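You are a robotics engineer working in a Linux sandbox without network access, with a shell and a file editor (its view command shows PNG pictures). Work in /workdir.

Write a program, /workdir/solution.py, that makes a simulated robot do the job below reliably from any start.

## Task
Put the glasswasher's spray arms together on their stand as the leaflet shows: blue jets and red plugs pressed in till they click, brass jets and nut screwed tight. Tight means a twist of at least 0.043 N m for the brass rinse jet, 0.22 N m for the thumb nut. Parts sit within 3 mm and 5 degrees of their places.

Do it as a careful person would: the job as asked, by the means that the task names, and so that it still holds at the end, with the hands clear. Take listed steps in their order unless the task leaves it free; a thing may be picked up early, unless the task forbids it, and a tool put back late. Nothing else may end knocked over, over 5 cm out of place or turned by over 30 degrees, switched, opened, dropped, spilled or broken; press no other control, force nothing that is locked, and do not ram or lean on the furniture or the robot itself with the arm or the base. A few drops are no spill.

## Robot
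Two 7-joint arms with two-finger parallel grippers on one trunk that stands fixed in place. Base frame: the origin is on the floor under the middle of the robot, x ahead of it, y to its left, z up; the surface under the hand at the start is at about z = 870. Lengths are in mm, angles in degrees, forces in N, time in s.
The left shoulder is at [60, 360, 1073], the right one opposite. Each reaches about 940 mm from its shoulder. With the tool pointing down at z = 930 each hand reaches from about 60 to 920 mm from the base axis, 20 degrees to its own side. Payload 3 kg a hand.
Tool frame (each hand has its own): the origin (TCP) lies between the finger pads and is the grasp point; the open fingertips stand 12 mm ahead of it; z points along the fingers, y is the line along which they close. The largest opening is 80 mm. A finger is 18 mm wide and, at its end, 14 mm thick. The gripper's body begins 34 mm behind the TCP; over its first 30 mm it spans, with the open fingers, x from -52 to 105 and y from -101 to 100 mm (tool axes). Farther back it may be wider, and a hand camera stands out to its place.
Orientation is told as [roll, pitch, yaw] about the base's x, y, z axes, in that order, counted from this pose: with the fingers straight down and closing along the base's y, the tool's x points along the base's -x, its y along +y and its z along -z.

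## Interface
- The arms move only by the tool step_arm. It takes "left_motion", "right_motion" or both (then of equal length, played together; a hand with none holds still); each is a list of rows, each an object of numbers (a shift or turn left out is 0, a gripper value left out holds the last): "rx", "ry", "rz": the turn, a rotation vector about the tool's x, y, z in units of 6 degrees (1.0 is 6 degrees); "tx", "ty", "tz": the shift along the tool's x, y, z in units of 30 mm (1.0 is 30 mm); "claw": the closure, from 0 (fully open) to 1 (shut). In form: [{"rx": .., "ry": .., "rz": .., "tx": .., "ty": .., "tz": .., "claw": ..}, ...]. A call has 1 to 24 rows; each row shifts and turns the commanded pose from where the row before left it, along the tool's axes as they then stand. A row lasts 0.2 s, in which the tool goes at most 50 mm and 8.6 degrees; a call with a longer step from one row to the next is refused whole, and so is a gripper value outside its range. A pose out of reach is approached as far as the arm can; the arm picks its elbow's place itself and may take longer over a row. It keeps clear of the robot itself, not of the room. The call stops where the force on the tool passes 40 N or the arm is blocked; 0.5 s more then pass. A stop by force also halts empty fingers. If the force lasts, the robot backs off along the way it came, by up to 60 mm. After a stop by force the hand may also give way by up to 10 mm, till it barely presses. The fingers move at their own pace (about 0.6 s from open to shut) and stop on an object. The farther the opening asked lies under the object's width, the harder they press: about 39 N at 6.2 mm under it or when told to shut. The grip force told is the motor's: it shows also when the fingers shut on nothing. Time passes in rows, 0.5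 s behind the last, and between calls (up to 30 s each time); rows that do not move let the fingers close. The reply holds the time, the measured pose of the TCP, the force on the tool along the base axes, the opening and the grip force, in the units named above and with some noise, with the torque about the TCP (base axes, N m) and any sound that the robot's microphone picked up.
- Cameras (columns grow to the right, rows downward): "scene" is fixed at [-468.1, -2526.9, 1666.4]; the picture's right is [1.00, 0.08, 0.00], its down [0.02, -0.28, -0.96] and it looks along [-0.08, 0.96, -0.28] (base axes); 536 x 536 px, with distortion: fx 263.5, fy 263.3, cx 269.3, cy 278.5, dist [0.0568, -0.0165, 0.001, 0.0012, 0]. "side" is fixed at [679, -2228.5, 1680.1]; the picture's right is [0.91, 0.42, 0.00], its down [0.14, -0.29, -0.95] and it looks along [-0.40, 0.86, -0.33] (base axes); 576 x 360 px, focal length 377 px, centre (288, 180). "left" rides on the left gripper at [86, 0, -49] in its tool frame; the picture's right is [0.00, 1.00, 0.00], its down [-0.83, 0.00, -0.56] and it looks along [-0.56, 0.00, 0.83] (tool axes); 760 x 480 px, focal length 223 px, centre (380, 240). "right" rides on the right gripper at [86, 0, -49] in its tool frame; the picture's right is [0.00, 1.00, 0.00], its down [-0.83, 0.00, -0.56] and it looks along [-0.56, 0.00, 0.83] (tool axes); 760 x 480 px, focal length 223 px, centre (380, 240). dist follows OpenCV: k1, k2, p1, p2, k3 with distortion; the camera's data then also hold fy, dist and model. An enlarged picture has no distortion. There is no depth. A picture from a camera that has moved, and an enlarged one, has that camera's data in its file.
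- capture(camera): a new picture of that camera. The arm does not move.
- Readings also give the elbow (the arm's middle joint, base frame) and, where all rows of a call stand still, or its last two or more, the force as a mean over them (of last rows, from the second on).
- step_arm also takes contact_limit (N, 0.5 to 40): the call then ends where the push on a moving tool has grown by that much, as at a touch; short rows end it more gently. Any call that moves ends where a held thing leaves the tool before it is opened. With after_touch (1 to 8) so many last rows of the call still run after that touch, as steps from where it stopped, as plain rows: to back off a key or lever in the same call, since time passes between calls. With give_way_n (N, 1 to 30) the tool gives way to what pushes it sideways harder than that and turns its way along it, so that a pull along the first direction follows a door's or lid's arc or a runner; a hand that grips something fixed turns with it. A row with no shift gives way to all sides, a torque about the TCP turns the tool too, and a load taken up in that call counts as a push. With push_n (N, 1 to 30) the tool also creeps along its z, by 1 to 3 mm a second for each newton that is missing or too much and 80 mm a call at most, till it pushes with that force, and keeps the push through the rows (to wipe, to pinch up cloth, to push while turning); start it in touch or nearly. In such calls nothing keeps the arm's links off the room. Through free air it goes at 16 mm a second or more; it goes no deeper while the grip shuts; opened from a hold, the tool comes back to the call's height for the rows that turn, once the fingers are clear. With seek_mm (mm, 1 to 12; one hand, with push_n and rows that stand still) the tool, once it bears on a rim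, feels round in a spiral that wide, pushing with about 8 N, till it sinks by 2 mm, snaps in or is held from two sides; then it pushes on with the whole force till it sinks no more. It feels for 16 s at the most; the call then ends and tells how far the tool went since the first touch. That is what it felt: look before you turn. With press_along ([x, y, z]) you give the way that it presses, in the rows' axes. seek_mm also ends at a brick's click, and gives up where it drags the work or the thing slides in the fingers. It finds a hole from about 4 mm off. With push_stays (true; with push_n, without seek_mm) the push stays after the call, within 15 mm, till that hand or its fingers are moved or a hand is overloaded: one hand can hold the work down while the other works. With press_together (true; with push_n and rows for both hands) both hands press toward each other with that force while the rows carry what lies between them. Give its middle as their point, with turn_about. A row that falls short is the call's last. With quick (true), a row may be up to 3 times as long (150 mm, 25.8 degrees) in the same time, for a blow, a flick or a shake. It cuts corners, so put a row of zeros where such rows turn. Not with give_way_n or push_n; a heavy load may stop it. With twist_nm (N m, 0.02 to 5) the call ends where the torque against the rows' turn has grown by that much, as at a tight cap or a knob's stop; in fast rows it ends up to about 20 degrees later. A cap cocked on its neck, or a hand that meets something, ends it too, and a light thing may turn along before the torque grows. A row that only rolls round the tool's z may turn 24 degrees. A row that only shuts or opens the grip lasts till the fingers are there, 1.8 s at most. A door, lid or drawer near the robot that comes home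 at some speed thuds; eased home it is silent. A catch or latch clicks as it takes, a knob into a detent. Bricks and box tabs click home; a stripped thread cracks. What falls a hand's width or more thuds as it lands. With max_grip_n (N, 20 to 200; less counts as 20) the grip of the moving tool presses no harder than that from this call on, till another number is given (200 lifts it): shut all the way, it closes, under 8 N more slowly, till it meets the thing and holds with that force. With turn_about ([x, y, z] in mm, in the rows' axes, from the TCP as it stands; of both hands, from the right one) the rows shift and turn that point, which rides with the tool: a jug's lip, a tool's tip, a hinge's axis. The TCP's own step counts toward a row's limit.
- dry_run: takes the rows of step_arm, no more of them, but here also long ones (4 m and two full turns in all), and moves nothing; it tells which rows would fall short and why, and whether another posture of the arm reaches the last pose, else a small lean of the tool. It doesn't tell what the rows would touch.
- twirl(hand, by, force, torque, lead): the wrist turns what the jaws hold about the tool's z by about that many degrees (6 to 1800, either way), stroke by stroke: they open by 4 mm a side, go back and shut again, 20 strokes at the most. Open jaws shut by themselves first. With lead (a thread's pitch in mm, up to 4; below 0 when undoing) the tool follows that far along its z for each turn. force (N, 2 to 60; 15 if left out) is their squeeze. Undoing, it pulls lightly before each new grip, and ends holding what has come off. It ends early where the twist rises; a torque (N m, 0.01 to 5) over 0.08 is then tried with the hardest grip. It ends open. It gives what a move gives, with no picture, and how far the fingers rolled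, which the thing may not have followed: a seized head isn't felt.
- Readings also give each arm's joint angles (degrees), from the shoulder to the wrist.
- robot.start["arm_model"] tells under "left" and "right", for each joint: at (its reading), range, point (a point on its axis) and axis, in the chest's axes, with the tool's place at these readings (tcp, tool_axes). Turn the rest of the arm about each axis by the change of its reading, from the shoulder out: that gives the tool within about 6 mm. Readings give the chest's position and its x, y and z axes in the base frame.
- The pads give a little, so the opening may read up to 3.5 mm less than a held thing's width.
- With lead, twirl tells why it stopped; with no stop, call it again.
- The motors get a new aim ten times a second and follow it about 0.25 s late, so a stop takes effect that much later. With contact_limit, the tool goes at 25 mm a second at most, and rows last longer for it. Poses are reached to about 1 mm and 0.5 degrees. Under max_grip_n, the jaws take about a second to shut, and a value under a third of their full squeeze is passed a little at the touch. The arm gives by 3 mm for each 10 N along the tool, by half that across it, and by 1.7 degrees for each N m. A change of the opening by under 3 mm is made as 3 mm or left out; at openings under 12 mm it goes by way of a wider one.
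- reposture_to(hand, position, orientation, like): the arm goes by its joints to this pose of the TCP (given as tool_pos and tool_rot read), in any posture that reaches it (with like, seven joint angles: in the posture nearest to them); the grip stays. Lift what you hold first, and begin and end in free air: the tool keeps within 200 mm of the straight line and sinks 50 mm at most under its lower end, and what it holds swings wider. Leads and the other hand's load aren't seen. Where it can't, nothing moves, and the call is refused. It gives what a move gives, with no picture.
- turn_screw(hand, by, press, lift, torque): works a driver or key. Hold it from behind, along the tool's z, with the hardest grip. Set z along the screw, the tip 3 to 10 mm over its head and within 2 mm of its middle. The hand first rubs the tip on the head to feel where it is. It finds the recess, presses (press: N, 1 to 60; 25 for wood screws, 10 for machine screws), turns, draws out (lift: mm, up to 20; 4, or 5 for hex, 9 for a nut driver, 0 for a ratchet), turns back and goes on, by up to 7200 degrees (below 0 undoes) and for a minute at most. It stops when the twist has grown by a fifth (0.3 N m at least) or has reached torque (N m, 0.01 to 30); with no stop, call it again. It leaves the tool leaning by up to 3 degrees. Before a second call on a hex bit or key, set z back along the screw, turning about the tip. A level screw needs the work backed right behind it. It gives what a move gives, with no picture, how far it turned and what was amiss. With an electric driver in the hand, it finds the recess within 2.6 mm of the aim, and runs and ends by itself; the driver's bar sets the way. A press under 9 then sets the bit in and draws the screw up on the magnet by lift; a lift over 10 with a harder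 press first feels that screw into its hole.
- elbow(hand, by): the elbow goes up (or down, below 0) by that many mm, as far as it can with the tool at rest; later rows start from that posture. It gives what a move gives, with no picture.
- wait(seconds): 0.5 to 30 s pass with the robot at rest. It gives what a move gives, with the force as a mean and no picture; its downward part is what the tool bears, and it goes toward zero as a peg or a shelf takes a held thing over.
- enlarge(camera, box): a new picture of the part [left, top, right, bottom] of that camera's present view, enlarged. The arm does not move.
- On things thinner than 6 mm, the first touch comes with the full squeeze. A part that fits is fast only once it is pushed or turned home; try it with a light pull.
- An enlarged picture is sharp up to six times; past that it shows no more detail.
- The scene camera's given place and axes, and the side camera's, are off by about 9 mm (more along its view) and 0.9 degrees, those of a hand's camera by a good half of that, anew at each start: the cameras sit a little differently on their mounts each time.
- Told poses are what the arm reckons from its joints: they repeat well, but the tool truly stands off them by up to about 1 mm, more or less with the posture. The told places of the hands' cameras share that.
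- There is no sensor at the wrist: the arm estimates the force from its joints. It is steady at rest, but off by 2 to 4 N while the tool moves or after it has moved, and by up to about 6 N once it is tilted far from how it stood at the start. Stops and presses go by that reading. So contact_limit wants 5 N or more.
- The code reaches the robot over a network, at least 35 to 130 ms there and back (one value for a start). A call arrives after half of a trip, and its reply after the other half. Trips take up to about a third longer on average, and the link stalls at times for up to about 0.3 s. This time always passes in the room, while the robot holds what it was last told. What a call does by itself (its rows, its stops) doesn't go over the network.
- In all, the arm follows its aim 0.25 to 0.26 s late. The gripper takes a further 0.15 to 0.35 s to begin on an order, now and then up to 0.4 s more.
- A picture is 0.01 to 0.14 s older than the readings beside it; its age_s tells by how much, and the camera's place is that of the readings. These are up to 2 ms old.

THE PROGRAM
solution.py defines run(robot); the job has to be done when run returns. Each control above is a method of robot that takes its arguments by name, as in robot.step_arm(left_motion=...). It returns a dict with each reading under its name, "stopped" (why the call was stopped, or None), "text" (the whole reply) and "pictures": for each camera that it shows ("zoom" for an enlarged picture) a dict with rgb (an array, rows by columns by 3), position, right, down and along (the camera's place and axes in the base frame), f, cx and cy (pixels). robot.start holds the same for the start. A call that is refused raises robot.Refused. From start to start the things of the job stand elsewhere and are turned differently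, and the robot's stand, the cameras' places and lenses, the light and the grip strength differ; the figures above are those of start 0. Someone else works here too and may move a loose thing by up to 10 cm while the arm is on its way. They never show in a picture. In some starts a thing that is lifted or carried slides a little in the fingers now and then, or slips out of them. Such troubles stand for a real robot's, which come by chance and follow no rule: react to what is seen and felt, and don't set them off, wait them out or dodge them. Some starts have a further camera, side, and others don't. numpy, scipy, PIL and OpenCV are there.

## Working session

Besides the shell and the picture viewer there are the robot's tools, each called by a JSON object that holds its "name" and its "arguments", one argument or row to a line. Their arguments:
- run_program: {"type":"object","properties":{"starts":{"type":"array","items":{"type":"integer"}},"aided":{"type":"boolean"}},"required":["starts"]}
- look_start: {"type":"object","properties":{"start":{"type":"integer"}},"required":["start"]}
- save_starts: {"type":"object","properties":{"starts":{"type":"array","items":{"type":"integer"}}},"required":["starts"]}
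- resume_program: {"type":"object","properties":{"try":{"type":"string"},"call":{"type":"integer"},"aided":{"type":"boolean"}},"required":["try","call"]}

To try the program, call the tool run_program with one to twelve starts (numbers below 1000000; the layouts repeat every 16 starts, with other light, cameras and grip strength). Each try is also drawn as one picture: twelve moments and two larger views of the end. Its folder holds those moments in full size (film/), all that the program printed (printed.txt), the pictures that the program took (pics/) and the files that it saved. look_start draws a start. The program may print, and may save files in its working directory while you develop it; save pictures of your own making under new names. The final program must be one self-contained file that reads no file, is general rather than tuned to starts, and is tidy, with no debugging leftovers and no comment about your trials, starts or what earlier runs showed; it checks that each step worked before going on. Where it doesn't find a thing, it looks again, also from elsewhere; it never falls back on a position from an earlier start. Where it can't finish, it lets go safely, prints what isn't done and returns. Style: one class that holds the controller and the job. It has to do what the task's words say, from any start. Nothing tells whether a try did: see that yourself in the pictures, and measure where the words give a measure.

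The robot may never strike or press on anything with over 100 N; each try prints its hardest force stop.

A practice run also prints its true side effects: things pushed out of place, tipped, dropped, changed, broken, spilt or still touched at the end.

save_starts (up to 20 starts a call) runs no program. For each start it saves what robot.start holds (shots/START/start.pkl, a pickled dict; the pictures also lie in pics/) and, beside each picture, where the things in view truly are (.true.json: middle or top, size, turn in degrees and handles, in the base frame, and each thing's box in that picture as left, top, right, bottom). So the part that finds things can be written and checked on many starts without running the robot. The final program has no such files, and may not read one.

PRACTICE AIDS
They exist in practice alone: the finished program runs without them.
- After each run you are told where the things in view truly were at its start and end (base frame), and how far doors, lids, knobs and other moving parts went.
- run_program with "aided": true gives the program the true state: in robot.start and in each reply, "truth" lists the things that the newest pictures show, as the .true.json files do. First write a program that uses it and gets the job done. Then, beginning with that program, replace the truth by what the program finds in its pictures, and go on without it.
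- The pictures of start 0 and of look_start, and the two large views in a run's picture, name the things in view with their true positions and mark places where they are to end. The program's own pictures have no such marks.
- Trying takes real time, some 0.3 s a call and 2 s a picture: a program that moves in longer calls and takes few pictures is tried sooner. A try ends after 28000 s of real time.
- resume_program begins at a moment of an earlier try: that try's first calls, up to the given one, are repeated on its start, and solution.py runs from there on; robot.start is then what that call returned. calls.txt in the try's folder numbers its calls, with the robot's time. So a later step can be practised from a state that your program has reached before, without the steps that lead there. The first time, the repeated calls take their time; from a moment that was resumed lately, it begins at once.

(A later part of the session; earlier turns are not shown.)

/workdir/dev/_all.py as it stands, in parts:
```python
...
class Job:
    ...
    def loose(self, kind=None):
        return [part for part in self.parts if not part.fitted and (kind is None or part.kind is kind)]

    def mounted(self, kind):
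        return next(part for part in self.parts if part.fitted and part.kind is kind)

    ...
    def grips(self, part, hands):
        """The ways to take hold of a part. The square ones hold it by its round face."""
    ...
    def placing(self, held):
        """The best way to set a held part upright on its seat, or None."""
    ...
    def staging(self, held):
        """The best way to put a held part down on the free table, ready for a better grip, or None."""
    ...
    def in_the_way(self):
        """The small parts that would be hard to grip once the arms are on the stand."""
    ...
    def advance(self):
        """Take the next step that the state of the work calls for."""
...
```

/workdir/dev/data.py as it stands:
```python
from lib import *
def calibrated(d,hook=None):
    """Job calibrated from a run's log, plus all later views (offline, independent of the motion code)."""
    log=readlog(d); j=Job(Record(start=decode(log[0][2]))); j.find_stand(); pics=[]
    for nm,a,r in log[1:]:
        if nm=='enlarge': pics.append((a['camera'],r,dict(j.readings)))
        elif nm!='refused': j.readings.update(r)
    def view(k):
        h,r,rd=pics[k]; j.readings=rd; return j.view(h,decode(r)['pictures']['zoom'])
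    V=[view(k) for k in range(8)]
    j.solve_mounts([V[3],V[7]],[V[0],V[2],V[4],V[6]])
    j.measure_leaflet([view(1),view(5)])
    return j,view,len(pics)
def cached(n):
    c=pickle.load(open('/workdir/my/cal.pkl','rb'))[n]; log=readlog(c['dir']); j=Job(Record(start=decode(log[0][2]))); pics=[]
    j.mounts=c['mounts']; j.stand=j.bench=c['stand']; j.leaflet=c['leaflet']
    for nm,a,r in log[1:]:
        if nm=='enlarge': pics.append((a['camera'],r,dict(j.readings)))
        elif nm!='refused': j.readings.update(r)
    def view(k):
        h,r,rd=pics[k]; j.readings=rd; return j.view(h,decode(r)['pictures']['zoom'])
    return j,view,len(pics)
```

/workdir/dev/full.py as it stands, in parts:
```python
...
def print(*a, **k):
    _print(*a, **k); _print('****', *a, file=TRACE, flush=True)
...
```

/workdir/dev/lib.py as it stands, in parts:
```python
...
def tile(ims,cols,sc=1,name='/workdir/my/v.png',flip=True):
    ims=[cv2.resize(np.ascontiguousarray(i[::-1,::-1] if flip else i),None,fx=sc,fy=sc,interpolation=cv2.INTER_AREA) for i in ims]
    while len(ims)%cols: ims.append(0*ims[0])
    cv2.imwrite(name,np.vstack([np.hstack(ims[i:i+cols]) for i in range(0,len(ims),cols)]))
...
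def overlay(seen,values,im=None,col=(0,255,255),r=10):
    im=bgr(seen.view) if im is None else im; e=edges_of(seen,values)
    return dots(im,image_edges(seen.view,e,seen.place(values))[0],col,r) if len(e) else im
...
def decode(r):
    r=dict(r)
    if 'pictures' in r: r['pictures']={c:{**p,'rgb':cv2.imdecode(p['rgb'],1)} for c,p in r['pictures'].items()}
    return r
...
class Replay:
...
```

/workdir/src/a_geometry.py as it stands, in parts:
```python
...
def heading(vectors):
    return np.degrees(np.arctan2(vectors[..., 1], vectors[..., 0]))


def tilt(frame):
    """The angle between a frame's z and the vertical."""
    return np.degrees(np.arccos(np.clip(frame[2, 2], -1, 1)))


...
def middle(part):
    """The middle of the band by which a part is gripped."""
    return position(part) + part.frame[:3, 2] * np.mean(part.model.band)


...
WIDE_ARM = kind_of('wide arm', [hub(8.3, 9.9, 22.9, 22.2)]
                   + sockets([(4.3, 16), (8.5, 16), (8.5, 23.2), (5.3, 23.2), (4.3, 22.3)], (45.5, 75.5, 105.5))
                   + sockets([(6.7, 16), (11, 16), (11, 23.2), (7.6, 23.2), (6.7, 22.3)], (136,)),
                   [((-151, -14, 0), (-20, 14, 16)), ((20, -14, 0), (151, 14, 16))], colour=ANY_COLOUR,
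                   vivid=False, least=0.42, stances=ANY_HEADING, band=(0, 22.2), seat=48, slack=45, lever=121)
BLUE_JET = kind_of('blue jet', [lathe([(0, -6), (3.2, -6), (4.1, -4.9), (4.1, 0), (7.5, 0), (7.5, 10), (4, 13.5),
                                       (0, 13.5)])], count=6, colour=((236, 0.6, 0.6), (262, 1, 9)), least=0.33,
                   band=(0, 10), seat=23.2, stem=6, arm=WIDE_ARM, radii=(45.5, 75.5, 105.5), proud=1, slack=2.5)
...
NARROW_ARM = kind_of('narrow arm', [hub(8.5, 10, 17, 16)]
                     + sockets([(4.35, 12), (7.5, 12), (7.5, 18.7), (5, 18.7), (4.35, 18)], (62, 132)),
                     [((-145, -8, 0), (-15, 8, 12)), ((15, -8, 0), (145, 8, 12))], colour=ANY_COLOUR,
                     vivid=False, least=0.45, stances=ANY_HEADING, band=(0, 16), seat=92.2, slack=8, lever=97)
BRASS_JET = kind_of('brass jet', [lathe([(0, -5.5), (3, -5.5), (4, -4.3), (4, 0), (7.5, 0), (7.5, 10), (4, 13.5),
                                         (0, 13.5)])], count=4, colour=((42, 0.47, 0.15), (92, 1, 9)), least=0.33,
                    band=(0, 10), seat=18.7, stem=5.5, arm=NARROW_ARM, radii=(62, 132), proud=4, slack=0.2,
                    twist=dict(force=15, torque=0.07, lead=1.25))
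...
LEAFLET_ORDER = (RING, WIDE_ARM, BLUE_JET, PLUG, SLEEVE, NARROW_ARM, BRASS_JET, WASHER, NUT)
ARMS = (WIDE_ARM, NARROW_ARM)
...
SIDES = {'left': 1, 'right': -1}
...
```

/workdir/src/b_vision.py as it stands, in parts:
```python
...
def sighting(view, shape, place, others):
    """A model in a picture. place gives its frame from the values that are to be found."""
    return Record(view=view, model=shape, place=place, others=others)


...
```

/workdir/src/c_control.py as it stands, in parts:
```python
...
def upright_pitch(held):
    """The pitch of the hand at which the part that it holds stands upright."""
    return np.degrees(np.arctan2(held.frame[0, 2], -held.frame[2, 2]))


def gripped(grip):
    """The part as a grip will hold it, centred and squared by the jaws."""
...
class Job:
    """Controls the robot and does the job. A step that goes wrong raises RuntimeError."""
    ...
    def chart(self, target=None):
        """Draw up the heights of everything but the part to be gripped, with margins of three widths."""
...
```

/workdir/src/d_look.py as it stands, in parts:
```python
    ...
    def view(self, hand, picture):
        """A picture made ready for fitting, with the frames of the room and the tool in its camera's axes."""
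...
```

View /workdir/runs/020_start0/film.png

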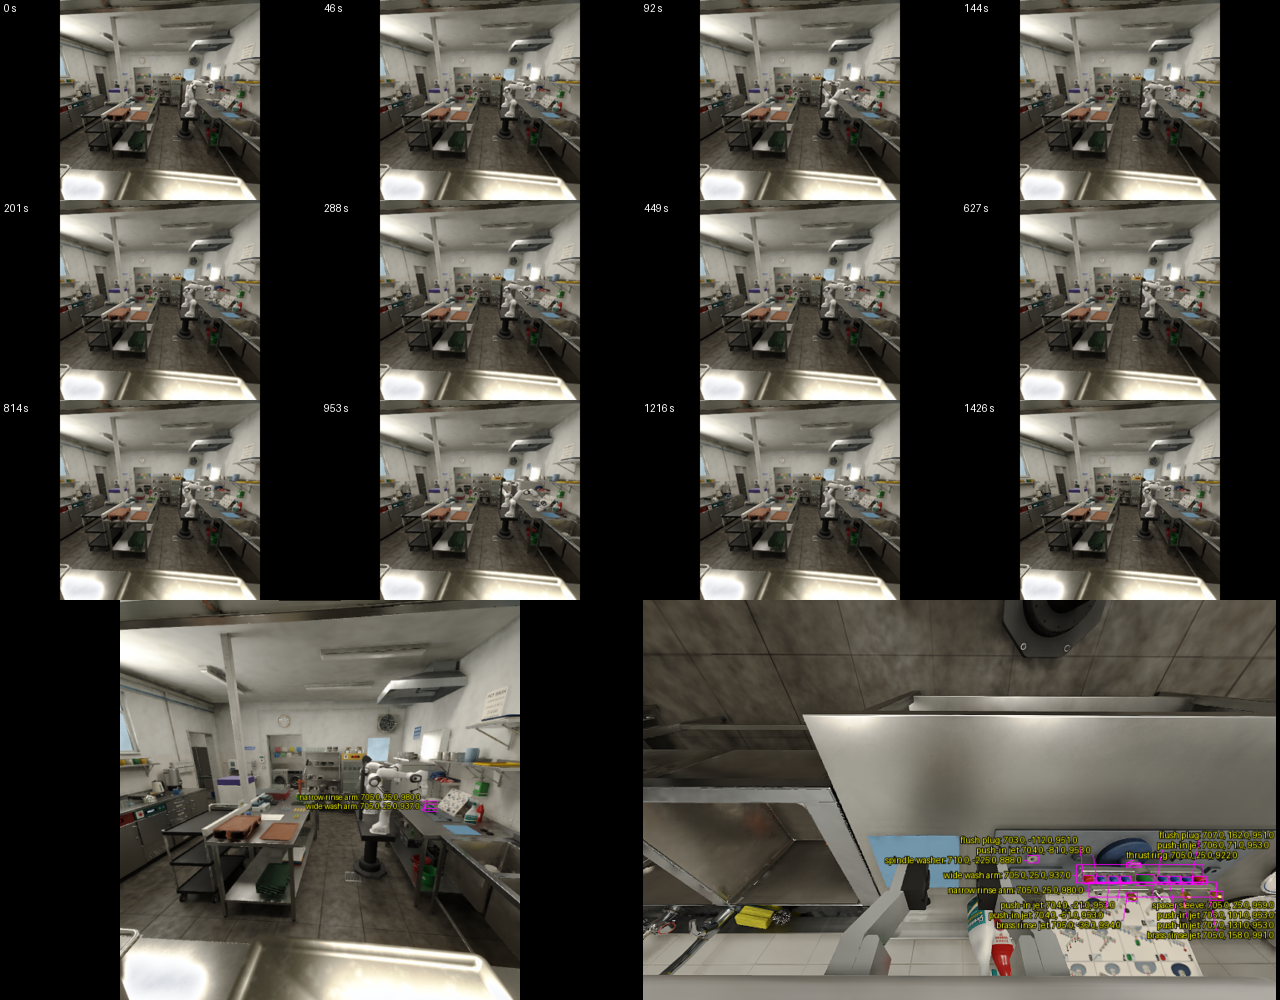

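```bash
cd /workdir; cat runs/020_start1/trace.txt | cut -c1-170 | tail -n +15
```

```text
[65 135s]   got [11.6, 99.3, 41.3, 0.0, -76.4] w14.9 True
[65 135s] DOWN
[69 143s]   lower -0.2 [-0.2, -0.2] [-0.2, -0.1, 1.7] 
[71 146s] PICK wide arm [134.6, 179.7, 11.2] t0 h90 s0.60 left [134.6, 179.7, 16.2, -5.0, -70.1] o56 c4 placing
[75 158s]   seen wide arm [134.5, 180.2, 10.7] t0 h90 s0.65
[77 162s]   lower -0.3 [-0.4, -0.7] [1.5, -0.4, 0.4] 
[79 165s]   got [133.9, 179.2, 41.3, -4.8, -70.5] w46.3 True
[79 165s] IN 0 [0.2, -0.4, 96.5, -5.1, -70.3] lack33.1
[82 168s]   held [1.9, 0.0, 16.3] p-5.1 y-0.0 -> [2.6, 0.2, 16.3] p-5.0 y-0.2 s0.63
[83 168s]   seat [-0.2, -0.5, 47.8] t0.1 h-0.0 s0.65
[85 173s]   lower -0.2 [-0.5, 1.1] [1.6, -0.7, -1.2] 
[88 176s]   seat [-0.5, -0.4, 47.6] t0.1 h0.0 s0.36
[88 176s]   gap -0.06 t0.3 s0.64
[88 176s] PICK blue jet [-73.3, 292.6, 7.7] t90 h98 s0.77 left [-74.4, 300.3, 14.9, 55.0, 97.8] o25 c11 placing
[93 191s]   seen blue jet [-74.2, 293.0, 7.7] t90 h97 s0.69
[95 196s]   lower -0.9 [0.1, 0.3] [0.2, -1.9, 2.0] 
[97 199s]   got [-75.3, 300.8, 40.0, 55.0, 97.1] w14.9 True
[97 199s] IN 45.5 [2.7, 50.7, 86.4, -35.0, -120.0] lack2.6
[101 207s]   held [2.4, 0.0, 14.4] p-35.0 y-0.0 -> [1.4, 0.1, 16.7] p-35.8 y0.0 s0.43
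[102 207s]   seat [-0.2, 46.0, 70.5] t0.9 h90.3 s0.21
[104 211s]   lower 0.7 [0.1, 0.4] [0.7, 0.1, 3.6] 
[110 218s]   seat [-0.7, 45.0, 70.7] t0.2 h90.3 s0.69
[110 218s]   gap 1.48 t0.5 s0.76
[114 225s]   press left True
[118 228s]   seat [0.5, 45.2, 70.8] t0.3 h88.8 s0.66
[118 228s]   gap -0.05 t0.5 s0.72
[118 228s] PICK blue jet [-59.6, 156.4, 7.6] t90 h-154 s0.76 left [-66.6, 153.1, 15.3, 50.0, -154.4] o25 c13 placing
[122 239s]   seen blue jet [-60.3, 156.0, 7.7] t90 h-154 s0.70
[124 244s]   lower 0.1 [-0.0, 0.5] [-0.5, 0.2, 2.0] 
[126 247s]   got [-67.8, 152.9, 40.3, 49.8, -154.1] w14.5 True
[126 247s] IN 75.5 [-1.6, 82.7, 86.4, -40.2, -70.0] lack2.8
[129 252s]   held [2.2, -0.0, 15.0] p-40.2 y0.0 -> [2.3, -0.0, 15.8] p-41.5 y-0.0 s0.64
**** Setback: the wide arm is not as it was.
[130 252s] IN 75.5 [6.7, 81.9, 85.0, -41.5, -130.0] lack0.9
[133 256s]   held [2.3, -0.0, 15.8] p-41.5 y-0.0 -> [2.0, 0.1, 16.0] p-41.3 y0.1 s0.59
[134 256s]   seat [-2.4, 75.9, 70.2] t0.6 h91.6 s0.27
[136 260s]   lower -0.2 [0.7, 0.7] [1.1, -0.7, 3.1] 
[142 268s]   seat [-1.4, 75.8, 71.3] t0.3 h90.9 s0.68
[142 268s]   gap 1.31 t0.4 s0.75
[146 275s]   press left True
[150 278s]   seat [-2.1, 75.5, 71.1] t0.1 h91.2 s0.64
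[150 278s]   gap 0.00 t0.5 s0.72
[150 278s] PICK blue jet [-160.9, 72.4, -0.7] t90 h30 s0.75 right [-154.2, 76.2, 7.6, 45.0, 29.9] o25 c13 placing
[156 292s]   seen blue jet [-160.3, 72.4, -0.3] t90 h29 s0.72
[158 297s]   lower 0.8 [-0.1, -0.4] [-1.6, -0.7, 1.0] 
[160 300s]   got [-153.2, 75.9, 33.1, 40.0, 28.3] w14.9 True
[160 300s] IN -45.5 [4.9, -53.2, 86.3, -50.1, 120.0] lack2.8
[163 306s]   held [3.9, -0.0, 14.9] p-50.1 y0.0 -> [5.0, 0.1, 15.1] p-49.9 y0.0 s0.57
[164 306s]   seat [4.6, -44.8, 71.6] t0.5 h95.8 s0.43
[166 309s]   lower 2.6 [0.5, -0.2] [-2.0, 2.8, 3.7] 
[172 317s]   seat [1.4, -45.8, 72.0] t0.3 h92.0 s0.65
**** Setback: the blue jet does not show in its place.
[175 321s]   inspect [0. 0. 0.] ['92.3/0.6'] s0.57
[179 326s]   seat [1.7, -45.5, 71.6] t0.4 h91.9 s0.62
**** Setback: the blue jet does not show in its place.
[182 330s]   inspect [0. 0. 0.] ['92.2/0.5'] s0.54
[186 335s]   seat [1.7, -45.2, 71.8] t0.4 h91.8 s0.67
**** Setback: the blue jet does not show in its place.
[189 340s]   inspect [0. 0. 0.] ['92.2/0.5'] s0.53
[211 385s] SURVEY [655.8 -75.5 877.9] missing []
[211 385s] PICK blue jet [-52.4, 214.8, 7.9] t88 h-89 s0.67 left [-52.4, 216.0, 15.5, 0.0, -88.8] o25 c14 staging
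[217 408s]   seen blue jet [-52.6, 214.5, 7.5] t90 h-89 s0.67
[219 414s]   lower -1.5 [0.4, -0.3] [0.1, 1.0, 0.1] 
[221 416s]   got [-52.3, 215.5, 39.5, 0.5, -89.2] w15.3 True
[221 416s] DOWN
[225 423s]   lower 0.5 [-0.3, -0.6] [1.4, 1.1, 0.7] 
[227 425s] PICK blue jet [-161.8, 205.9, 0.0] t90 h-45 s0.67 left [-156.3, 200.4, 8.4, 50.0, -44.7] o25 c12 placing
[231 433s]   seen blue jet [-158.4, 208.6, -0.4] t90 h-45 s0.75
[233 438s]   lower 0.4 [0.5, -0.5] [-1.7, -0.2, 2.1] 
[235 440s]   got [-152.0, 203.0, 33.3, 44.8, -45.6] w14.5 True
[235 440s] IN 105.5 [-6.9, 113.5, 88.3, -45.2, -70.0] lack2.1
[238 445s]   held [3.5, -0.0, 15.6] p-45.2 y0.0 -> [3.6, -0.0, 16.1] p-45.0 y0.0 s0.60
**** Setback: the wide arm is not as it was.
[239 445s] IN 105.5 [-6.9, 113.7, 88.3, -45.0, -70.0] lack1.7
[242 447s]   held [3.6, -0.0, 16.1] p-45.0 y0.0 -> [3.6, 0.1, 16.1] p-45.0 y0.0 s0.58
**** Setback: the wide arm is not as it was.
[243 447s] IN 105.5 [-7.0, 113.6, 88.3, -45.0, -70.0] lack1.7
[246 449s]   held [3.6, 0.1, 16.1] p-45.0 y0.0 -> [3.6, 0.1, 16.2] p-45.0 y0.0 s0.59
**** Setback: the wide arm is not as it was.
[247 449s] IN 105.5 [-7.0, 113.7, 88.3, -45.0, -70.0] lack1.7
[250 452s]   held [3.6, 0.1, 16.2] p-45.0 y0.0 -> [3.6, 0.1, 16.2] p-45.0 y-0.0 s0.59
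**** Setback: the wide arm is not as it was.
[251 452s] IN 105.5 [-7.0, 113.7, 88.3, -45.0, -70.0] lack1.7
[254 454s]   held [3.6, 0.1, 16.2] p-45.0 y-0.0 -> [3.6, 0.1, 16.1] p-45.0 y0.0 s0.58
**** Setback: the wide arm is not as it was.
[255 454s] DOWN
[259 462s]   lower 2.6 [-0.3, 0.0] [-3.2, 2.4, 8.6] 
**** Not done: 4 x blue jet, 2 x red plug, 1 x green sleeve, 1 x narrow arm, 4 x brass jet, 1 x washer, 1 x thumb nut, setting the arms crosswise.
**** time 469.7 real 659 calls 263
```

```bash
cd /workdir; grep -v "lower\|  seat\|  gap\|press" runs/020_start2/trace.txt | cut -c1-170 | tail -n +10;  echo; grep -v "  seat\|  gap\|press" runs/020_start3/trace.txt | cut -c1-170 | tail -n +12
```

```text
[65 130s] IN 0 [0.0, -0.1, 96.4, -0.2, -69.7] lack34.2
[68 133s]   held [0.1, -0.0, 15.2] p-0.2 y0.0 -> [0.5, -0.0, 15.5] p-0.1 y0.4 s0.63
[74 141s] PICK blue jet [-76.6, 185.7, 7.7] t90 h149 s0.65 right [-83.2, 189.8, 14.9, 55.0, 148.7] o25 c13 placing
[81 160s]   seen blue jet [-80.0, 181.3, 7.6] t90 h148 s0.70
[85 168s]   got [-86.1, 185.1, 39.5, 55.0, 147.8] w14.7 True
[85 168s] IN -45.5 [4.8, -50.4, 85.9, -34.7, 130.0] lack1.8
[88 172s]   held [1.7, -0.0, 14.5] p-34.7 y0.0 -> [3.7, 0.1, 14.3] p-35.1 y-0.4 s0.57
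[105 193s] PICK blue jet [-26.6, 288.4, 7.8] t89 h-9 s0.74 left [-27.8, 288.6, 15.5, 0.0, -8.6] o25 c13 staging
[111 207s]   seen blue jet [-28.1, 283.5, 7.5] t90 h-8 s0.75
[115 215s]   got [-29.0, 284.2, 40.1, -0.2, -8.5] w15.1 True
[115 215s] DOWN
[121 224s] PICK blue jet [-161.8, 136.3, -0.7] t90 h-45 s0.75 left [-156.4, 130.8, 7.7, 40.0, -45.2] o25 c14 placing
[125 232s]   seen blue jet [-160.9, 136.0, -0.4] t90 h-45 s0.73
[131 242s]   got [-156.3, 130.6, 33.1, 39.7, -45.5] w14.7 True
[131 242s] IN 45.5 [2.8, 52.8, 87.6, -50.0, -120.0] lack2.8
[134 247s]   held [4.3, -0.0, 14.4] p-50.0 y0.0 -> [3.9, 0.1, 15.1] p-49.9 y-0.3 s0.59
[151 267s] PICK blue jet [89.0, 9.0, 7.7] t89 h96 s0.74 right [89.2, 7.8, 16.2, 5.0, 186.0] o30 c18 staging
[158 284s]   seen blue jet [82.6, 8.0, 7.5] t90 h96 s0.63
[162 291s]   got [86.3, 6.6, 41.7, 4.9, 185.9] w19.7 False
[162 291s] DOWN
[168 303s] PICK blue jet [-161.0, -3.9, -0.8] t90 h-45 s0.63 left [-155.5, -9.4, 7.7, 40.0, -45.2] o25 c15 placing
[174 317s]   seen blue jet [-162.1, -4.4, -0.5] t90 h-45 s0.70
[178 324s]   got [-156.4, -10.0, 33.3, 40.0, -45.5] w14.7 True
[178 324s] IN 75.5 [2.2, 83.3, 86.3, -50.0, -70.0] lack2.3
[181 329s]   held [4.6, -0.0, 14.8] p-50.0 y0.0 -> [5.3, 0.0, 14.4] p-49.6 y0.2 s0.62
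[198 348s] PICK blue jet [-36.0, 156.8, 7.7] t90 h-112 s0.54 right [-35.5, 158.0, 16.8, -15.0, -22.0] o30 c19 staging
[204 362s]   seen blue jet [-40.3, 158.4, 7.6] t90 h-112 s0.66
[208 370s]   got [-40.0, 160.0, 42.9, -15.2, -21.4] w19.7 False
[208 370s] DOWN
[214 379s] PICK blue jet [-161.4, -2.9, -0.4] t89 h-45 s0.66 right [-156.0, -8.4, 7.7, 40.0, -45.2] o25 c15 placing
[218 388s]   seen blue jet [-160.7, -1.1, -0.5] t90 h-45 s0.75
[222 396s]   got [-154.8, -6.9, 32.8, 39.9, -44.6] w14.7 True
[222 396s] IN -75.5 [-8.8, -83.6, 87.1, -50.1, 70.0] lack2.3
[226 402s]   held [4.2, -0.0, 15.4] p-50.1 y0.0 -> [3.0, 0.1, 15.1] p-50.1 y-0.3 s0.58
[243 422s] PICK blue jet [41.0, 225.6, 7.7] t90 h32 s0.81 left [37.0, 224.3, 13.0, 0.0, 12.3] o28 c21 staging
[250 436s]   seen blue jet [42.5, 222.3, 7.7] t90 h34 s0.74
[256 446s]   got [41.8, 221.4, 39.2, 5.3, 4.1] w17.4 False
[256 446s] DOWN
[262 456s] PICK blue jet [-161.0, 136.9, -0.2] t90 h-44 s0.74 left [-155.5, 131.5, 7.7, 40.0, -43.9] o25 c15 placing
[266 461s]   seen blue jet [-160.6, 135.4, -0.4] t90 h-16 s0.76
[269 465s]   seen blue jet [-160.9, 135.5, -0.4] t90 h-16 s0.79
[273 473s]   got [-153.5, 132.6, 32.4, 45.1, -15.8] w14.7 True
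[273 473s] IN 105.5 [2.2, 111.5, 87.8, -44.8, -60.0] lack2.6
[276 477s]   held [3.6, 0.0, 14.8] p-44.8 y-0.0 -> [4.0, 0.0, 14.9] p-44.6 y-0.1 s0.64
[293 497s] PICK blue jet [41.0, 124.8, 7.6] t90 h-166 s0.77 left [45.1, 125.8, 14.8, 15.0, 13.7] o25 c23 staging
**** Setback: the blue jet is not where it was.
[302 512s]   inspect [0. 0. 0.] ['86.0/0.6'] s0.63
[342 593s] SURVEY [655.5 -24.5 878.2] missing []
[342 593s] PICK blue jet [41.9, 118.4, 7.6] t90 h-165 s0.52 left [46.0, 119.5, 14.8, 15.0, 15.4] o25 c23 staging
**** Setback: the blue jet is not where it was.
[351 626s]   inspect [0. 0. 0.] ['86.0/0.7'] s0.63
[392 710s] SURVEY [655.5 -24.5 878.2] missing []
[392 710s] PICK blue jet [42.0, 118.2, 7.5] t90 h-166 s0.33 left [44.7, 118.8, 14.8, 15.0, 13.7] o25 c22 staging
**** Setback: the blue jet is not where it was.
[402 744s]   inspect [0. 0. 0.] ['85.9/0.5'] s0.62
[483 952s] SURVEY [655.5 -24.5 878.2] missing ['blue jet']
**** Setback: no blue jet is to be seen.
[486 970s]   inspect [0. 0. 0.] ['86.0/0.7'] s0.64
[564 1179s] SURVEY [655.5 -24.5 878.2] missing ['blue jet']
**** Setback: no blue jet is to be seen.
[569 1202s]   inspect [0. 0. 0.] ['86.0/0.7'] s0.62
[650 1417s] SURVEY [655.5 -24.5 878.2] missing ['blue jet']
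**** Setback: no blue jet is to be seen.
[653 1434s]   inspect [0. 0. 0.] ['86.0/0.6'] s0.63
[732 1648s] SURVEY [655.5 -24.5 878.2] missing ['blue jet']
**** Setback: no blue jet is to be seen.
[737 1669s]   inspect [0. 0. 0.] ['85.9/0.6'] s0.61
[818 1891s] SURVEY [655.5 -24.5 878.2] missing ['blue jet']
**** Setback: no blue jet is to be seen.
**** Not done: 1 x blue jet, 2 x red plug, 1 x green sleeve, 1 x narrow arm, 4 x brass jet, 1 x washer, 1 x thumb nut, setting the arms crosswise.
**** time 1910.4 real 2755 calls 820

[97 205s]   got [5.4, 168.4, 49.1, 0.3, -40.4] w14.5 True
[97 205s] DOWN
[101 212s]   lower 6.2 [0.2, 0.8] [0.7, -0.4, 1.3] STOP
[103 214s] PICK blue jet [40.0, 92.9, 7.5] t90 h143 s0.89 right [39.8, 93.1, 17.3, 15.0, 143.1] o25 c15 staging
[110 234s]   seen blue jet [41.0, 91.2, 7.6] t90 h143 s0.80
[112 239s]   lower -0.5 [0.2, -0.1] [1.5, -1.1, 1.1] 
[114 241s]   got [37.7, 94.5, 41.0, 15.0, 142.6] w14.7 True
[114 241s] DOWN
[119 250s]   lower 0.6 [-0.1, 0.2] [0.4, -0.3, 4.8] 
[121 253s] PICK wide arm [125.3, 137.0, 11.2] t0 h89 s0.63 left [125.3, 137.0, 26.1, -25.0, -60.5] o56 c6 placing
[127 269s]   seen wide arm [126.4, 136.7, 10.7] t0 h89 s0.61
[129 273s]   lower -0.5 [0.6, -0.8] [0.0, -0.5, 2.6] 
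[131 276s]   got [125.3, 138.7, 48.3, -25.0, -60.4] w46.7 True
[131 276s] IN 0 [-1.0, 1.8, 96.4, -25.0, -59.7] lack25.3
[134 279s]   held [8.3, -0.0, 22.7] p-25.0 y0.0 -> [7.0, -0.0, 23.6] p-25.3 y-0.1 s0.38
[137 285s]   lower 1.4 [-0.0, -0.3] [3.5, -3.5, 0.6] 
[140 288s] PICK blue jet [-164.8, 70.8, 9.2] t0 h-90 s0.92 right [-164.8, 70.8, 16.8, -25.0, 150.0] o25 c6 placing
**** Setback: the blue jet is not where it was.
[153 314s]   inspect [0. 0. 0.] ['90.5/0.8'] s0.56
[162 336s]   unwind right
[178 364s] SURVEY [704.7 -75.2 877.9] missing []
[178 364s] PICK blue jet [-164.5, 67.4, -0.4] t90 h68 s0.40 right [-161.6, 74.7, 7.3, 50.0, 68.4] o25 c12 placing
[182 386s]   seen blue jet [-165.5, 64.2, 3.2] t2 h-25 s0.40
[185 390s]   seen blue jet [-165.5, 64.1, 3.2] t2 h19 s0.42
[187 395s]   lower 0.1 [0.3, -0.2] [1.6, -1.0, 1.8] 
[189 397s]   got [-164.4, 67.1, 36.7, 54.6, 74.8] w15.0 True
[189 397s] IN 45.5 [-2.6, 46.5, 87.3, 53.9, 130.1] lack1.9
[192 400s]   held [-9.1, 0.0, 9.9] p53.9 y-0.0 -> [-9.9, -0.0, 9.4] p54.6 y0.2 s0.88
[195 404s]   lower 1.3 [0.0, 1.1] [2.2, 1.7, 4.6] 
[209 421s] PICK blue jet [-82.0, 318.8, 7.7] t90 h-107 s0.69 left [-84.2, 311.4, 15.3, 50.0, -107.0] o25 c12 placing
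[215 436s]   seen blue jet [-83.1, 319.3, 7.7] t90 h-107 s0.77
[217 442s]   lower -0.2 [0.3, 0.0] [2.6, 0.0, -1.0] 
[219 444s]   got [-85.5, 312.3, 40.0, 49.8, -107.2] w15.0 True
[219 444s] IN 75.5 [-3.0, 81.4, 87.9, -40.0, -70.0] lack3.1
[222 448s]   held [2.4, 0.0, 14.5] p-40.0 y-0.0 -> [2.4, -0.0, 14.0] p-39.8 y0.1 s0.63
[225 452s]   lower -0.1 [-0.4, 0.9] [-1.0, -0.4, 4.3] 
[239 467s] PICK blue jet [-46.3, 136.0, 7.6] t89 h169 s0.77 right [-53.9, 137.4, 15.3, 50.0, 169.1] o25 c12 placing
[246 484s]   seen blue jet [-46.4, 134.2, 7.6] t90 h169 s0.70
[248 489s]   lower -0.2 [0.8, -0.0] [2.2, 0.5, 5.2] 
[250 492s]   got [-53.3, 134.9, 40.0, 49.9, 168.4] w14.7 True
[250 492s] DOWN
**** Setback: there is no place to put the blue jet down.
[250 492s] DOWN
**** Setback: there is no place to put the blue jet down.
[250 492s] DOWN
**** Setback: there is no place to put the blue jet down.
[250 492s] DOWN
**** Setback: there is no place to put the blue jet down.
[250 492s] DOWN
**** Setback: there is no place to put the blue jet down.
[250 492s] DOWN
**** Setback: there is no place to put the blue jet down.
[250 492s] DOWN
**** Setback: there is no place to put the blue jet down.
[250 492s] DOWN
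**** Setback: there is no place to put the blue jet down.
[250 492s] DOWN
**** While withdrawing: there is no place to put the blue jet down.
**** Not done: 4 x blue jet, 2 x red plug, 1 x green sleeve, 1 x narrow arm, 4 x brass jet, 1 x washer, 1 x thumb nut, setting the arms crosswise.
**** time 499.3 real 697 calls 253
```

```bash
cd /workdir; cat > dev/rp.py <<'E'
exec(open('/workdir/dev/lib.py').read())
class _U(pickle.Unpickler):
    def persistent_load(s, name): return next(k for k in LEAFLET_ORDER if k.name == name)
def snaps(d):
    out=[]
    with open(d+'/snaps.pkl','rb') as f:
        while True:
            try: out.append(_U(f).load())
            except EOFError: return out
def rundir(r):
    return r if '/' in r else glob.glob('/workdir/runs/'+r)[0]
def load(d,n,last=True):
    """Job at the latest snapshot at or before call n."""
    d=rundir(d); rp=Replay(d); j=Job(rp)
    c=[s for s in snaps(d) if s[0]<=n]
    m=c[-1][0]; st=c[-1][1] if last else [s for s in c if s[0]==m][0][1]
    vars(j).update(st); rp.n=m
    for nm,a,r in rp.log[1:m+1]:
        if nm!='refused': j.readings.update({k:v for k,v in r.items() if k!='pictures'})
    if j.stand is not None: j.chart()
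    return j
def at(j,n):
    """Readings as they were after call n."""
    for nm,a,r in j.robot.log[1:n+1]:
        if nm!='refused': j.readings.update({k:v for k,v in r.items() if k!='pictures'})
    j.robot.n=n
def view_at(j,n):
    at(j,n); nm,a,r=j.robot.log[n]; assert nm=='enlarge',nm
    return j.view(a['camera'],decode(r)['pictures']['zoom'])
def draw(view,axes,part,others,im=None,col=(0,255,255),r=10):
    seen=sighting(view,part.model,lambda v: axes@part.frame,others); return overlay(seen,0,im,col,r)
SHOTS=[]
_refit0=refit
def spy():
    global refit
    def refit(view,axes,part,others,*a,**k):
        o=_refit0(view,axes,part,others,*a,**k)
        im=draw(view,axes,part,others,None,(0,0,255),8); im=draw(view,axes,o,others,im)
        im=np.ascontiguousarray(im[::-1,::-1]); cv2.putText(im,f'{o.score:.2f}',(5,25),0,0.8,(255,255,255),2); SHOTS.append(im[::-1,::-1])
        return o
def rel(j,p): return np.r_[np.array(p[:3])-j.stand,p[3:]].round(1).tolist()
def D(j,p): return f'{p.kind.name} {rel(j,middle(p))} t{tilt(p.frame):.0f} h{heading(p.frame[:3, 2 * (p.kind not in ARMS)]):.0f} s{getattr(p,"score",0):.2f}'
def step(j):
    try: j.advance()
    except RuntimeError as e: print('setback',e)
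    except EndOfLog as e: print('eol',e)
E
cat > dev/u1.py <<'E'
exec(open('/workdir/dev/rp.py').read())
spy()
for n in (97,126,130,160,166+2,235):
    j=load('020_start1',n); print(j.robot.n); k=len(SHOTS); step(j); print(len(SHOTS)-k)
print(len(SHOTS))
tile([SHOTS[i] for i in (1,3,5,7,9,11)],2,0.85)
E
export OMP_NUM_THREADS=1; time python dev/u1.py
```

```text
97
2
126
setback the wide arm is not as it was
2
130
2
160
2
168
setback the blue jet does not show in its place
2
235
setback the wide arm is not as it was
2
12
real	0m2.891s
user	0m2.580s
sys	0m0.265s
```

View /workdir/my/v.png

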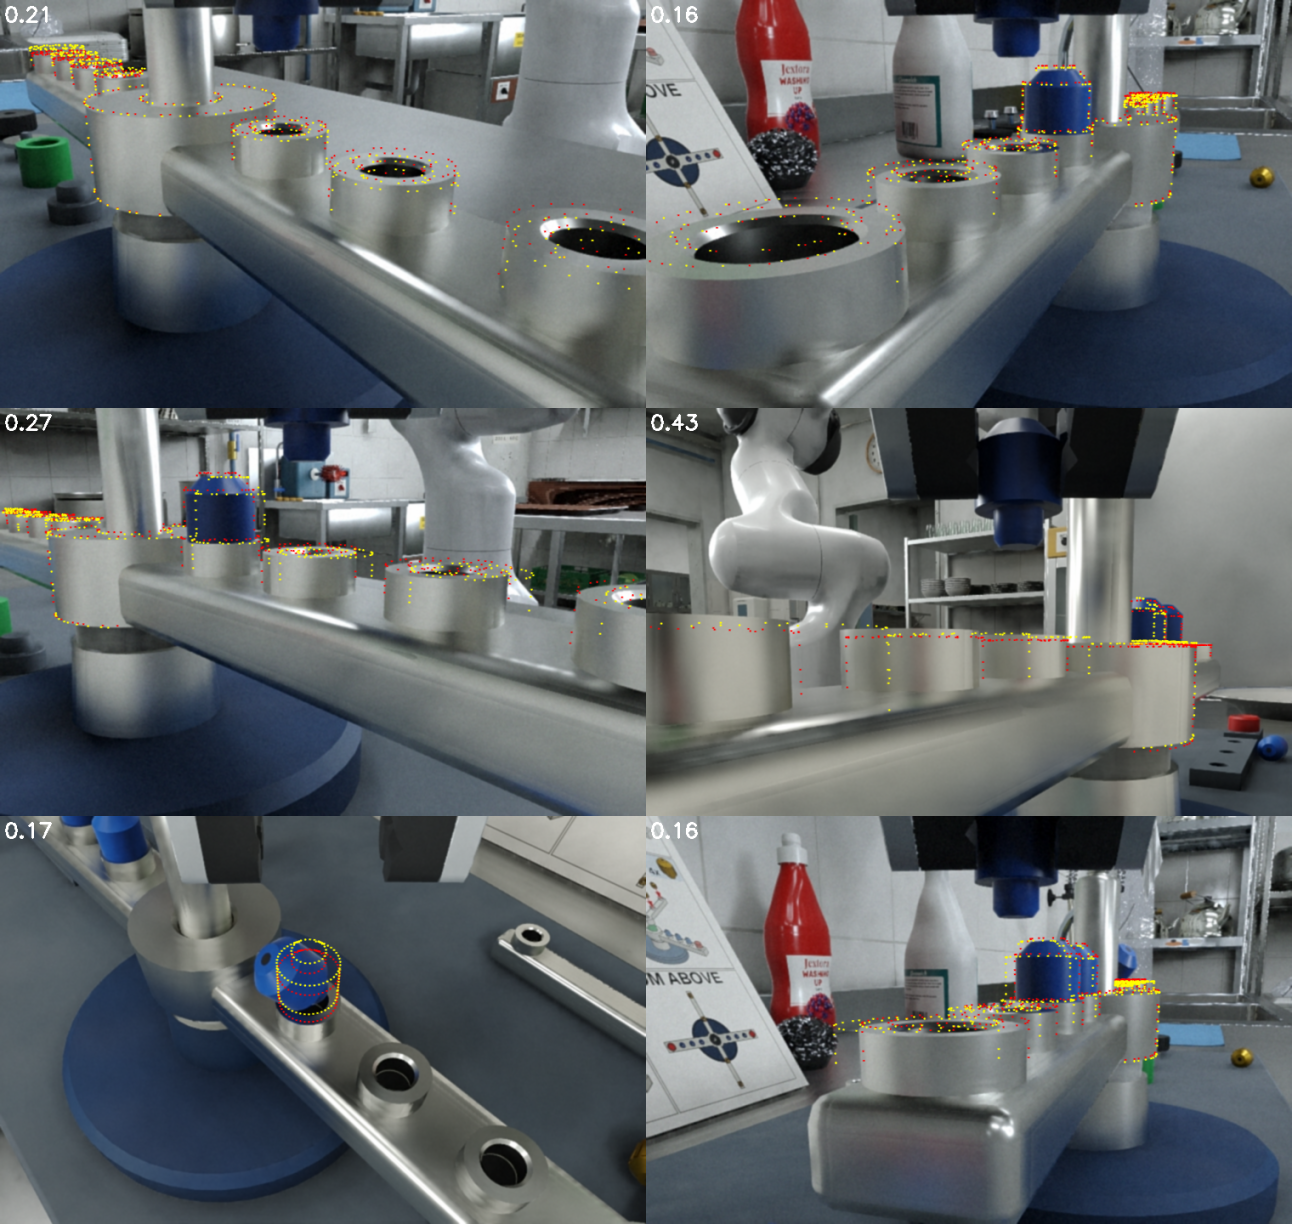

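```bash
cd /workdir; cat > dev/u2.py <<'E'
exec(open('/workdir/dev/rp.py').read())
spy()
print('--- start 0')
j=load('020_start0',665); print([D(j,p) for p in j.loose()], j.mounted(NARROW_ARM).filled)
p=j.loose(BRASS_JET)[0]; g=j.grips(p,SIDES); print(len(g), sorted(round(x.cost) for x in g)[:10], [rel(j,x) for x in j.dead_ends])
for x in sorted(g,key=lambda x:x.cost)[:5]:
    j.chart(); h=gripped(x); print(x.hand,rel(j,x.pose),x.square,h.frame[:3,2], j.staging(h))
print('--- start 2')
for n in (293,342):
    j=load('020_start2',n); step(j)
j=load('020_start2',55); print([D(j,p) for p in j.loose(BLUE_JET)], [D(j,p) for p in j.in_the_way()])
print('--- start 3')
j=load('020_start3',250,False); h=j.held; print(h.frame, h.square, h.width, upright_pitch(h), j.mounted(WIDE_ARM).filled, j.placing(h))
j=load('020_start3',239); step(j)
j=load('020_start3',140); step(j)
j=load('020_start3',178); step(j)
print(len(SHOTS))
E
export OMP_NUM_THREADS=1; time python dev/u2.py; head -22 runs/020_start3/trace.txt | cut -c1-170
```

```text
--- start 0
['brass jet [153.3, -6.0, 7.7] t90 h-147 s0.69', 'thumb nut [74.1, -330.1, 12.3] t1 h-43 s0.48', 'washer [4.5, -251.1, 10.6] t0 h136 s0.86'] [-62, 62, 132]
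0 [] [[-4.8, -111.3, 106.6, -40.0, 60.0]]
--- start 2
setback the blue jet is not where it was
setback the blue jet is not where it was
['blue jet [41.0, 225.6, 7.7] t90 h32 s0.81', 'blue jet [41.0, 124.8, 7.6] t90 h-166 s0.77', 'blue jet [-26.6, 288.4, 7.8] t89 h-9 s0.74', 'blue jet [89.0, 9.0, 7.7] t89 h96 s0.74', 'blue jet [-76.6, 185.7, 7.7] t90 h149 s0.65', 'blue jet [-36.0, 156.8, 7.7] t90 h-112 s0.54'] []
--- start 3
[[-0.76 -0.   -0.64  2.03]
 [-0.    1.    0.   -0.  ]
 [ 0.64  0.   -0.76 14.07]
 [ 0.    0.    0.    1.  ]] True 14.7 -40.10369210614765 [45.5, 75.5] None
setback the blue jet is not where it was
72
[70 139s] SURVEY [704.7 -75.2 877.9] missing []
[70 139s] PICK white ring [4.4, -124.6, 13.2] t0 h-51 s0.88 right [4.4, -124.6, 15.5, 0.0, 60.9] o46 c3 placing
[74 164s]   seen white ring [4.8, -125.1, 13.1] t0 h23 s0.80
[76 168s]   lower -0.2 [0.5, -0.8] [-0.8, 0.1, 2.1] 
[78 171s]   got [4.9, -125.4, 40.3, 0.0, 59.9] w36.3 True
[78 171s] IN 0 [-0.3, -0.3, 96.4, -0.0, 40.0] lack51.2
[81 174s]   held [-0.4, 0.0, 6.2] p-0.0 y-0.0 -> [-0.4, -0.0, 6.3] p-0.3 y-0.1 s0.53
[82 174s]   seat [-0.2, -0.6, 40.1] t0.1 h-0.0 s0.61
[84 178s]   lower 0.7 [0.2, -0.2] [-0.5, -0.1, 0.6] 
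[87 181s]   seat [-0.1, -0.5, 40.2] t0.0 h-0.0 s0.60
[87 181s]   gap 0.26 t0.4 s0.81
[87 181s] PICK blue jet [8.8, 165.9, 14.1] t0 h65 s0.61 left [8.8, 165.9, 22.0, 0.0, -39.8] o25 c14 staging
[93 198s]   seen blue jet [5.5, 168.8, 20.1] t0 h126 s0.92
[95 203s]   lower -0.1 [-0.3, 0.0] [0.0, -0.7, 1.4] 
[97 205s]   got [5.4, 168.4, 49.1, 0.3, -40.4] w14.5 True
[97 205s] DOWN
[101 212s]   lower 6.2 [0.2, 0.8] [0.7, -0.4, 1.3] STOP
[103 214s] PICK blue jet [40.0, 92.9, 7.5] t90 h143 s0.89 right [39.8, 93.1, 17.3, 15.0, 143.1] o25 c15 staging
[110 234s]   seen blue jet [41.0, 91.2, 7.6] t90 h143 s0.80
[112 239s]   lower -0.5 [0.2, -0.1] [1.5, -1.1, 1.1] 
[114 241s]   got [37.7, 94.5, 41.0, 15.0, 142.6] w14.7 True
[114 241s] DOWN
real	0m35.806s
user	0m30.827s
sys	0m4.932s
```

```bash
cd /workdir; cp -r src my/src_run020; cat dev/sim.py
```

```text
from data import *
import sys
V='v' in sys.argv
if V: sys.argv.remove('v')
K={k.name:k for k in LEAFLET_ORDER}
def load(n):
    j,view,N=cached(n)
    j.parts=[Record(kind=K[a],model=K[a],frame=f,score=s,fitted=False,stagings=0) for a,f,s in pickle.load(open(f'/workdir/my/parts{n}.pkl','rb'))]
    if len(j.loose(BRASS_JET))<4: j.parts.append(Record(kind=BRASS_JET,model=BRASS_JET,frame=rigid(*j.stand+[-135,-202,-.5],rz=40)@rigid(ry=90),score=1,fitted=False,stagings=0))
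    j.chart(); return j
def rel(j,p): return np.r_[p[:3]-j.stand,p[3:]].round().astype(int).tolist()
def desc(j,P): return str([((middle(p)-j.stand).round().tolist(),round(heading(p.frame[:3,2])),round(tilt(p.frame))) for p in P])
def do(j,g,out,t1,tag=''):
    kind=g.part.kind; held=gripped(g); j.replace(g.part); o=g.then; fr=tool_frame(o.pose)@held.frame; st=g.onward==j.staging
    gc=g.cost-o.cost-DETOUR*st*(1+g.part.stagings)
    if V: print(tag,kind.name,desc(j,[g.part]),g.hand,rel(j,g.pose),round(g.opening),'hold %.2f'%purchase(g.part,g.pose),'sq' if g.square else 'SKEW','->','STAGE' if st else o.socket,rel(j,o.pose),'cost %.1f %.1f'%(gc,o.cost),'%.1fs'%(time.time()-t1))
    out.append(f"{tag}{kind.name[:2]}{g.hand[0].upper()}{'*' if st else ''}{'' if g.square else '/'}{gc:.0f}+{o.cost:.0f}")
    if st:
        ax=fr[:3,2]; c=centre_of(changed(held,frame=fr))
        if abs(ax[2])<.7: fr=rigid(c[0],c[1],j.bench[2]-8+kind.radius,rz=heading(ax))@rigid(ry=90)@rigid(z=-(kind.lathes[0].top+kind.lathes[0].bottom)/2)
        j.replace(None,changed(held,frame=fr,stagings=held.stagings+1))
    else:
        j.done.append(kind)
        if kind.arm:
            arm=j.mounted(kind.arm); arm.model=with_insert(arm.model,kind,o.socket); arm.filled.append(o.socket); j.chart()
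        else:
            j.replace(None,changed(held,frame=rigid(*j.stand+[0,0,kind.seat],rz=heading(fr[:3,0])),fitted=True,filled=[]))
if __name__=='__main__':
  for n in map(int,sys.argv[1:]):
    j=load(n); t0=time.time(); out=[]
    for kind in LEAFLET_ORDER:
        tries=0
        while kind is WIDE_ARM:
            t1=time.time(); B=j.in_the_way(); g=j.choose_grip(B,[j.staging])
            if g is None:
                if B: out.append('!!blocked '+desc(j,B))
                break
            do(j,g,out,t1,'pre-')
        while j.done.count(kind)<kind.count:
            t1=time.time(); g=j.choose_grip(j.loose(kind),[j.placing,j.staging]); tries+=1
            if g is None or tries>3*kind.count:
                out.append(f'\n   !!{kind.name} {"none" if g is None else "loop"} '+desc(j,j.loose(kind))+'\n')
                for p in j.loose(kind): j.replace(p)
                if kind in ARMS: j.parts.append(Record(kind=kind,model=kind,frame=rigid(*j.stand+[0,0,kind.seat],rz=90),fitted=True,filled=[]))
                j.done+=[kind]*(kind.count-j.done.count(kind)); j.chart(); break
            do(j,g,out,t1)
    print(n,j.stand.round()[:2],f'{time.time()-t0:.0f}s',' '.join(out),flush=True)
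```

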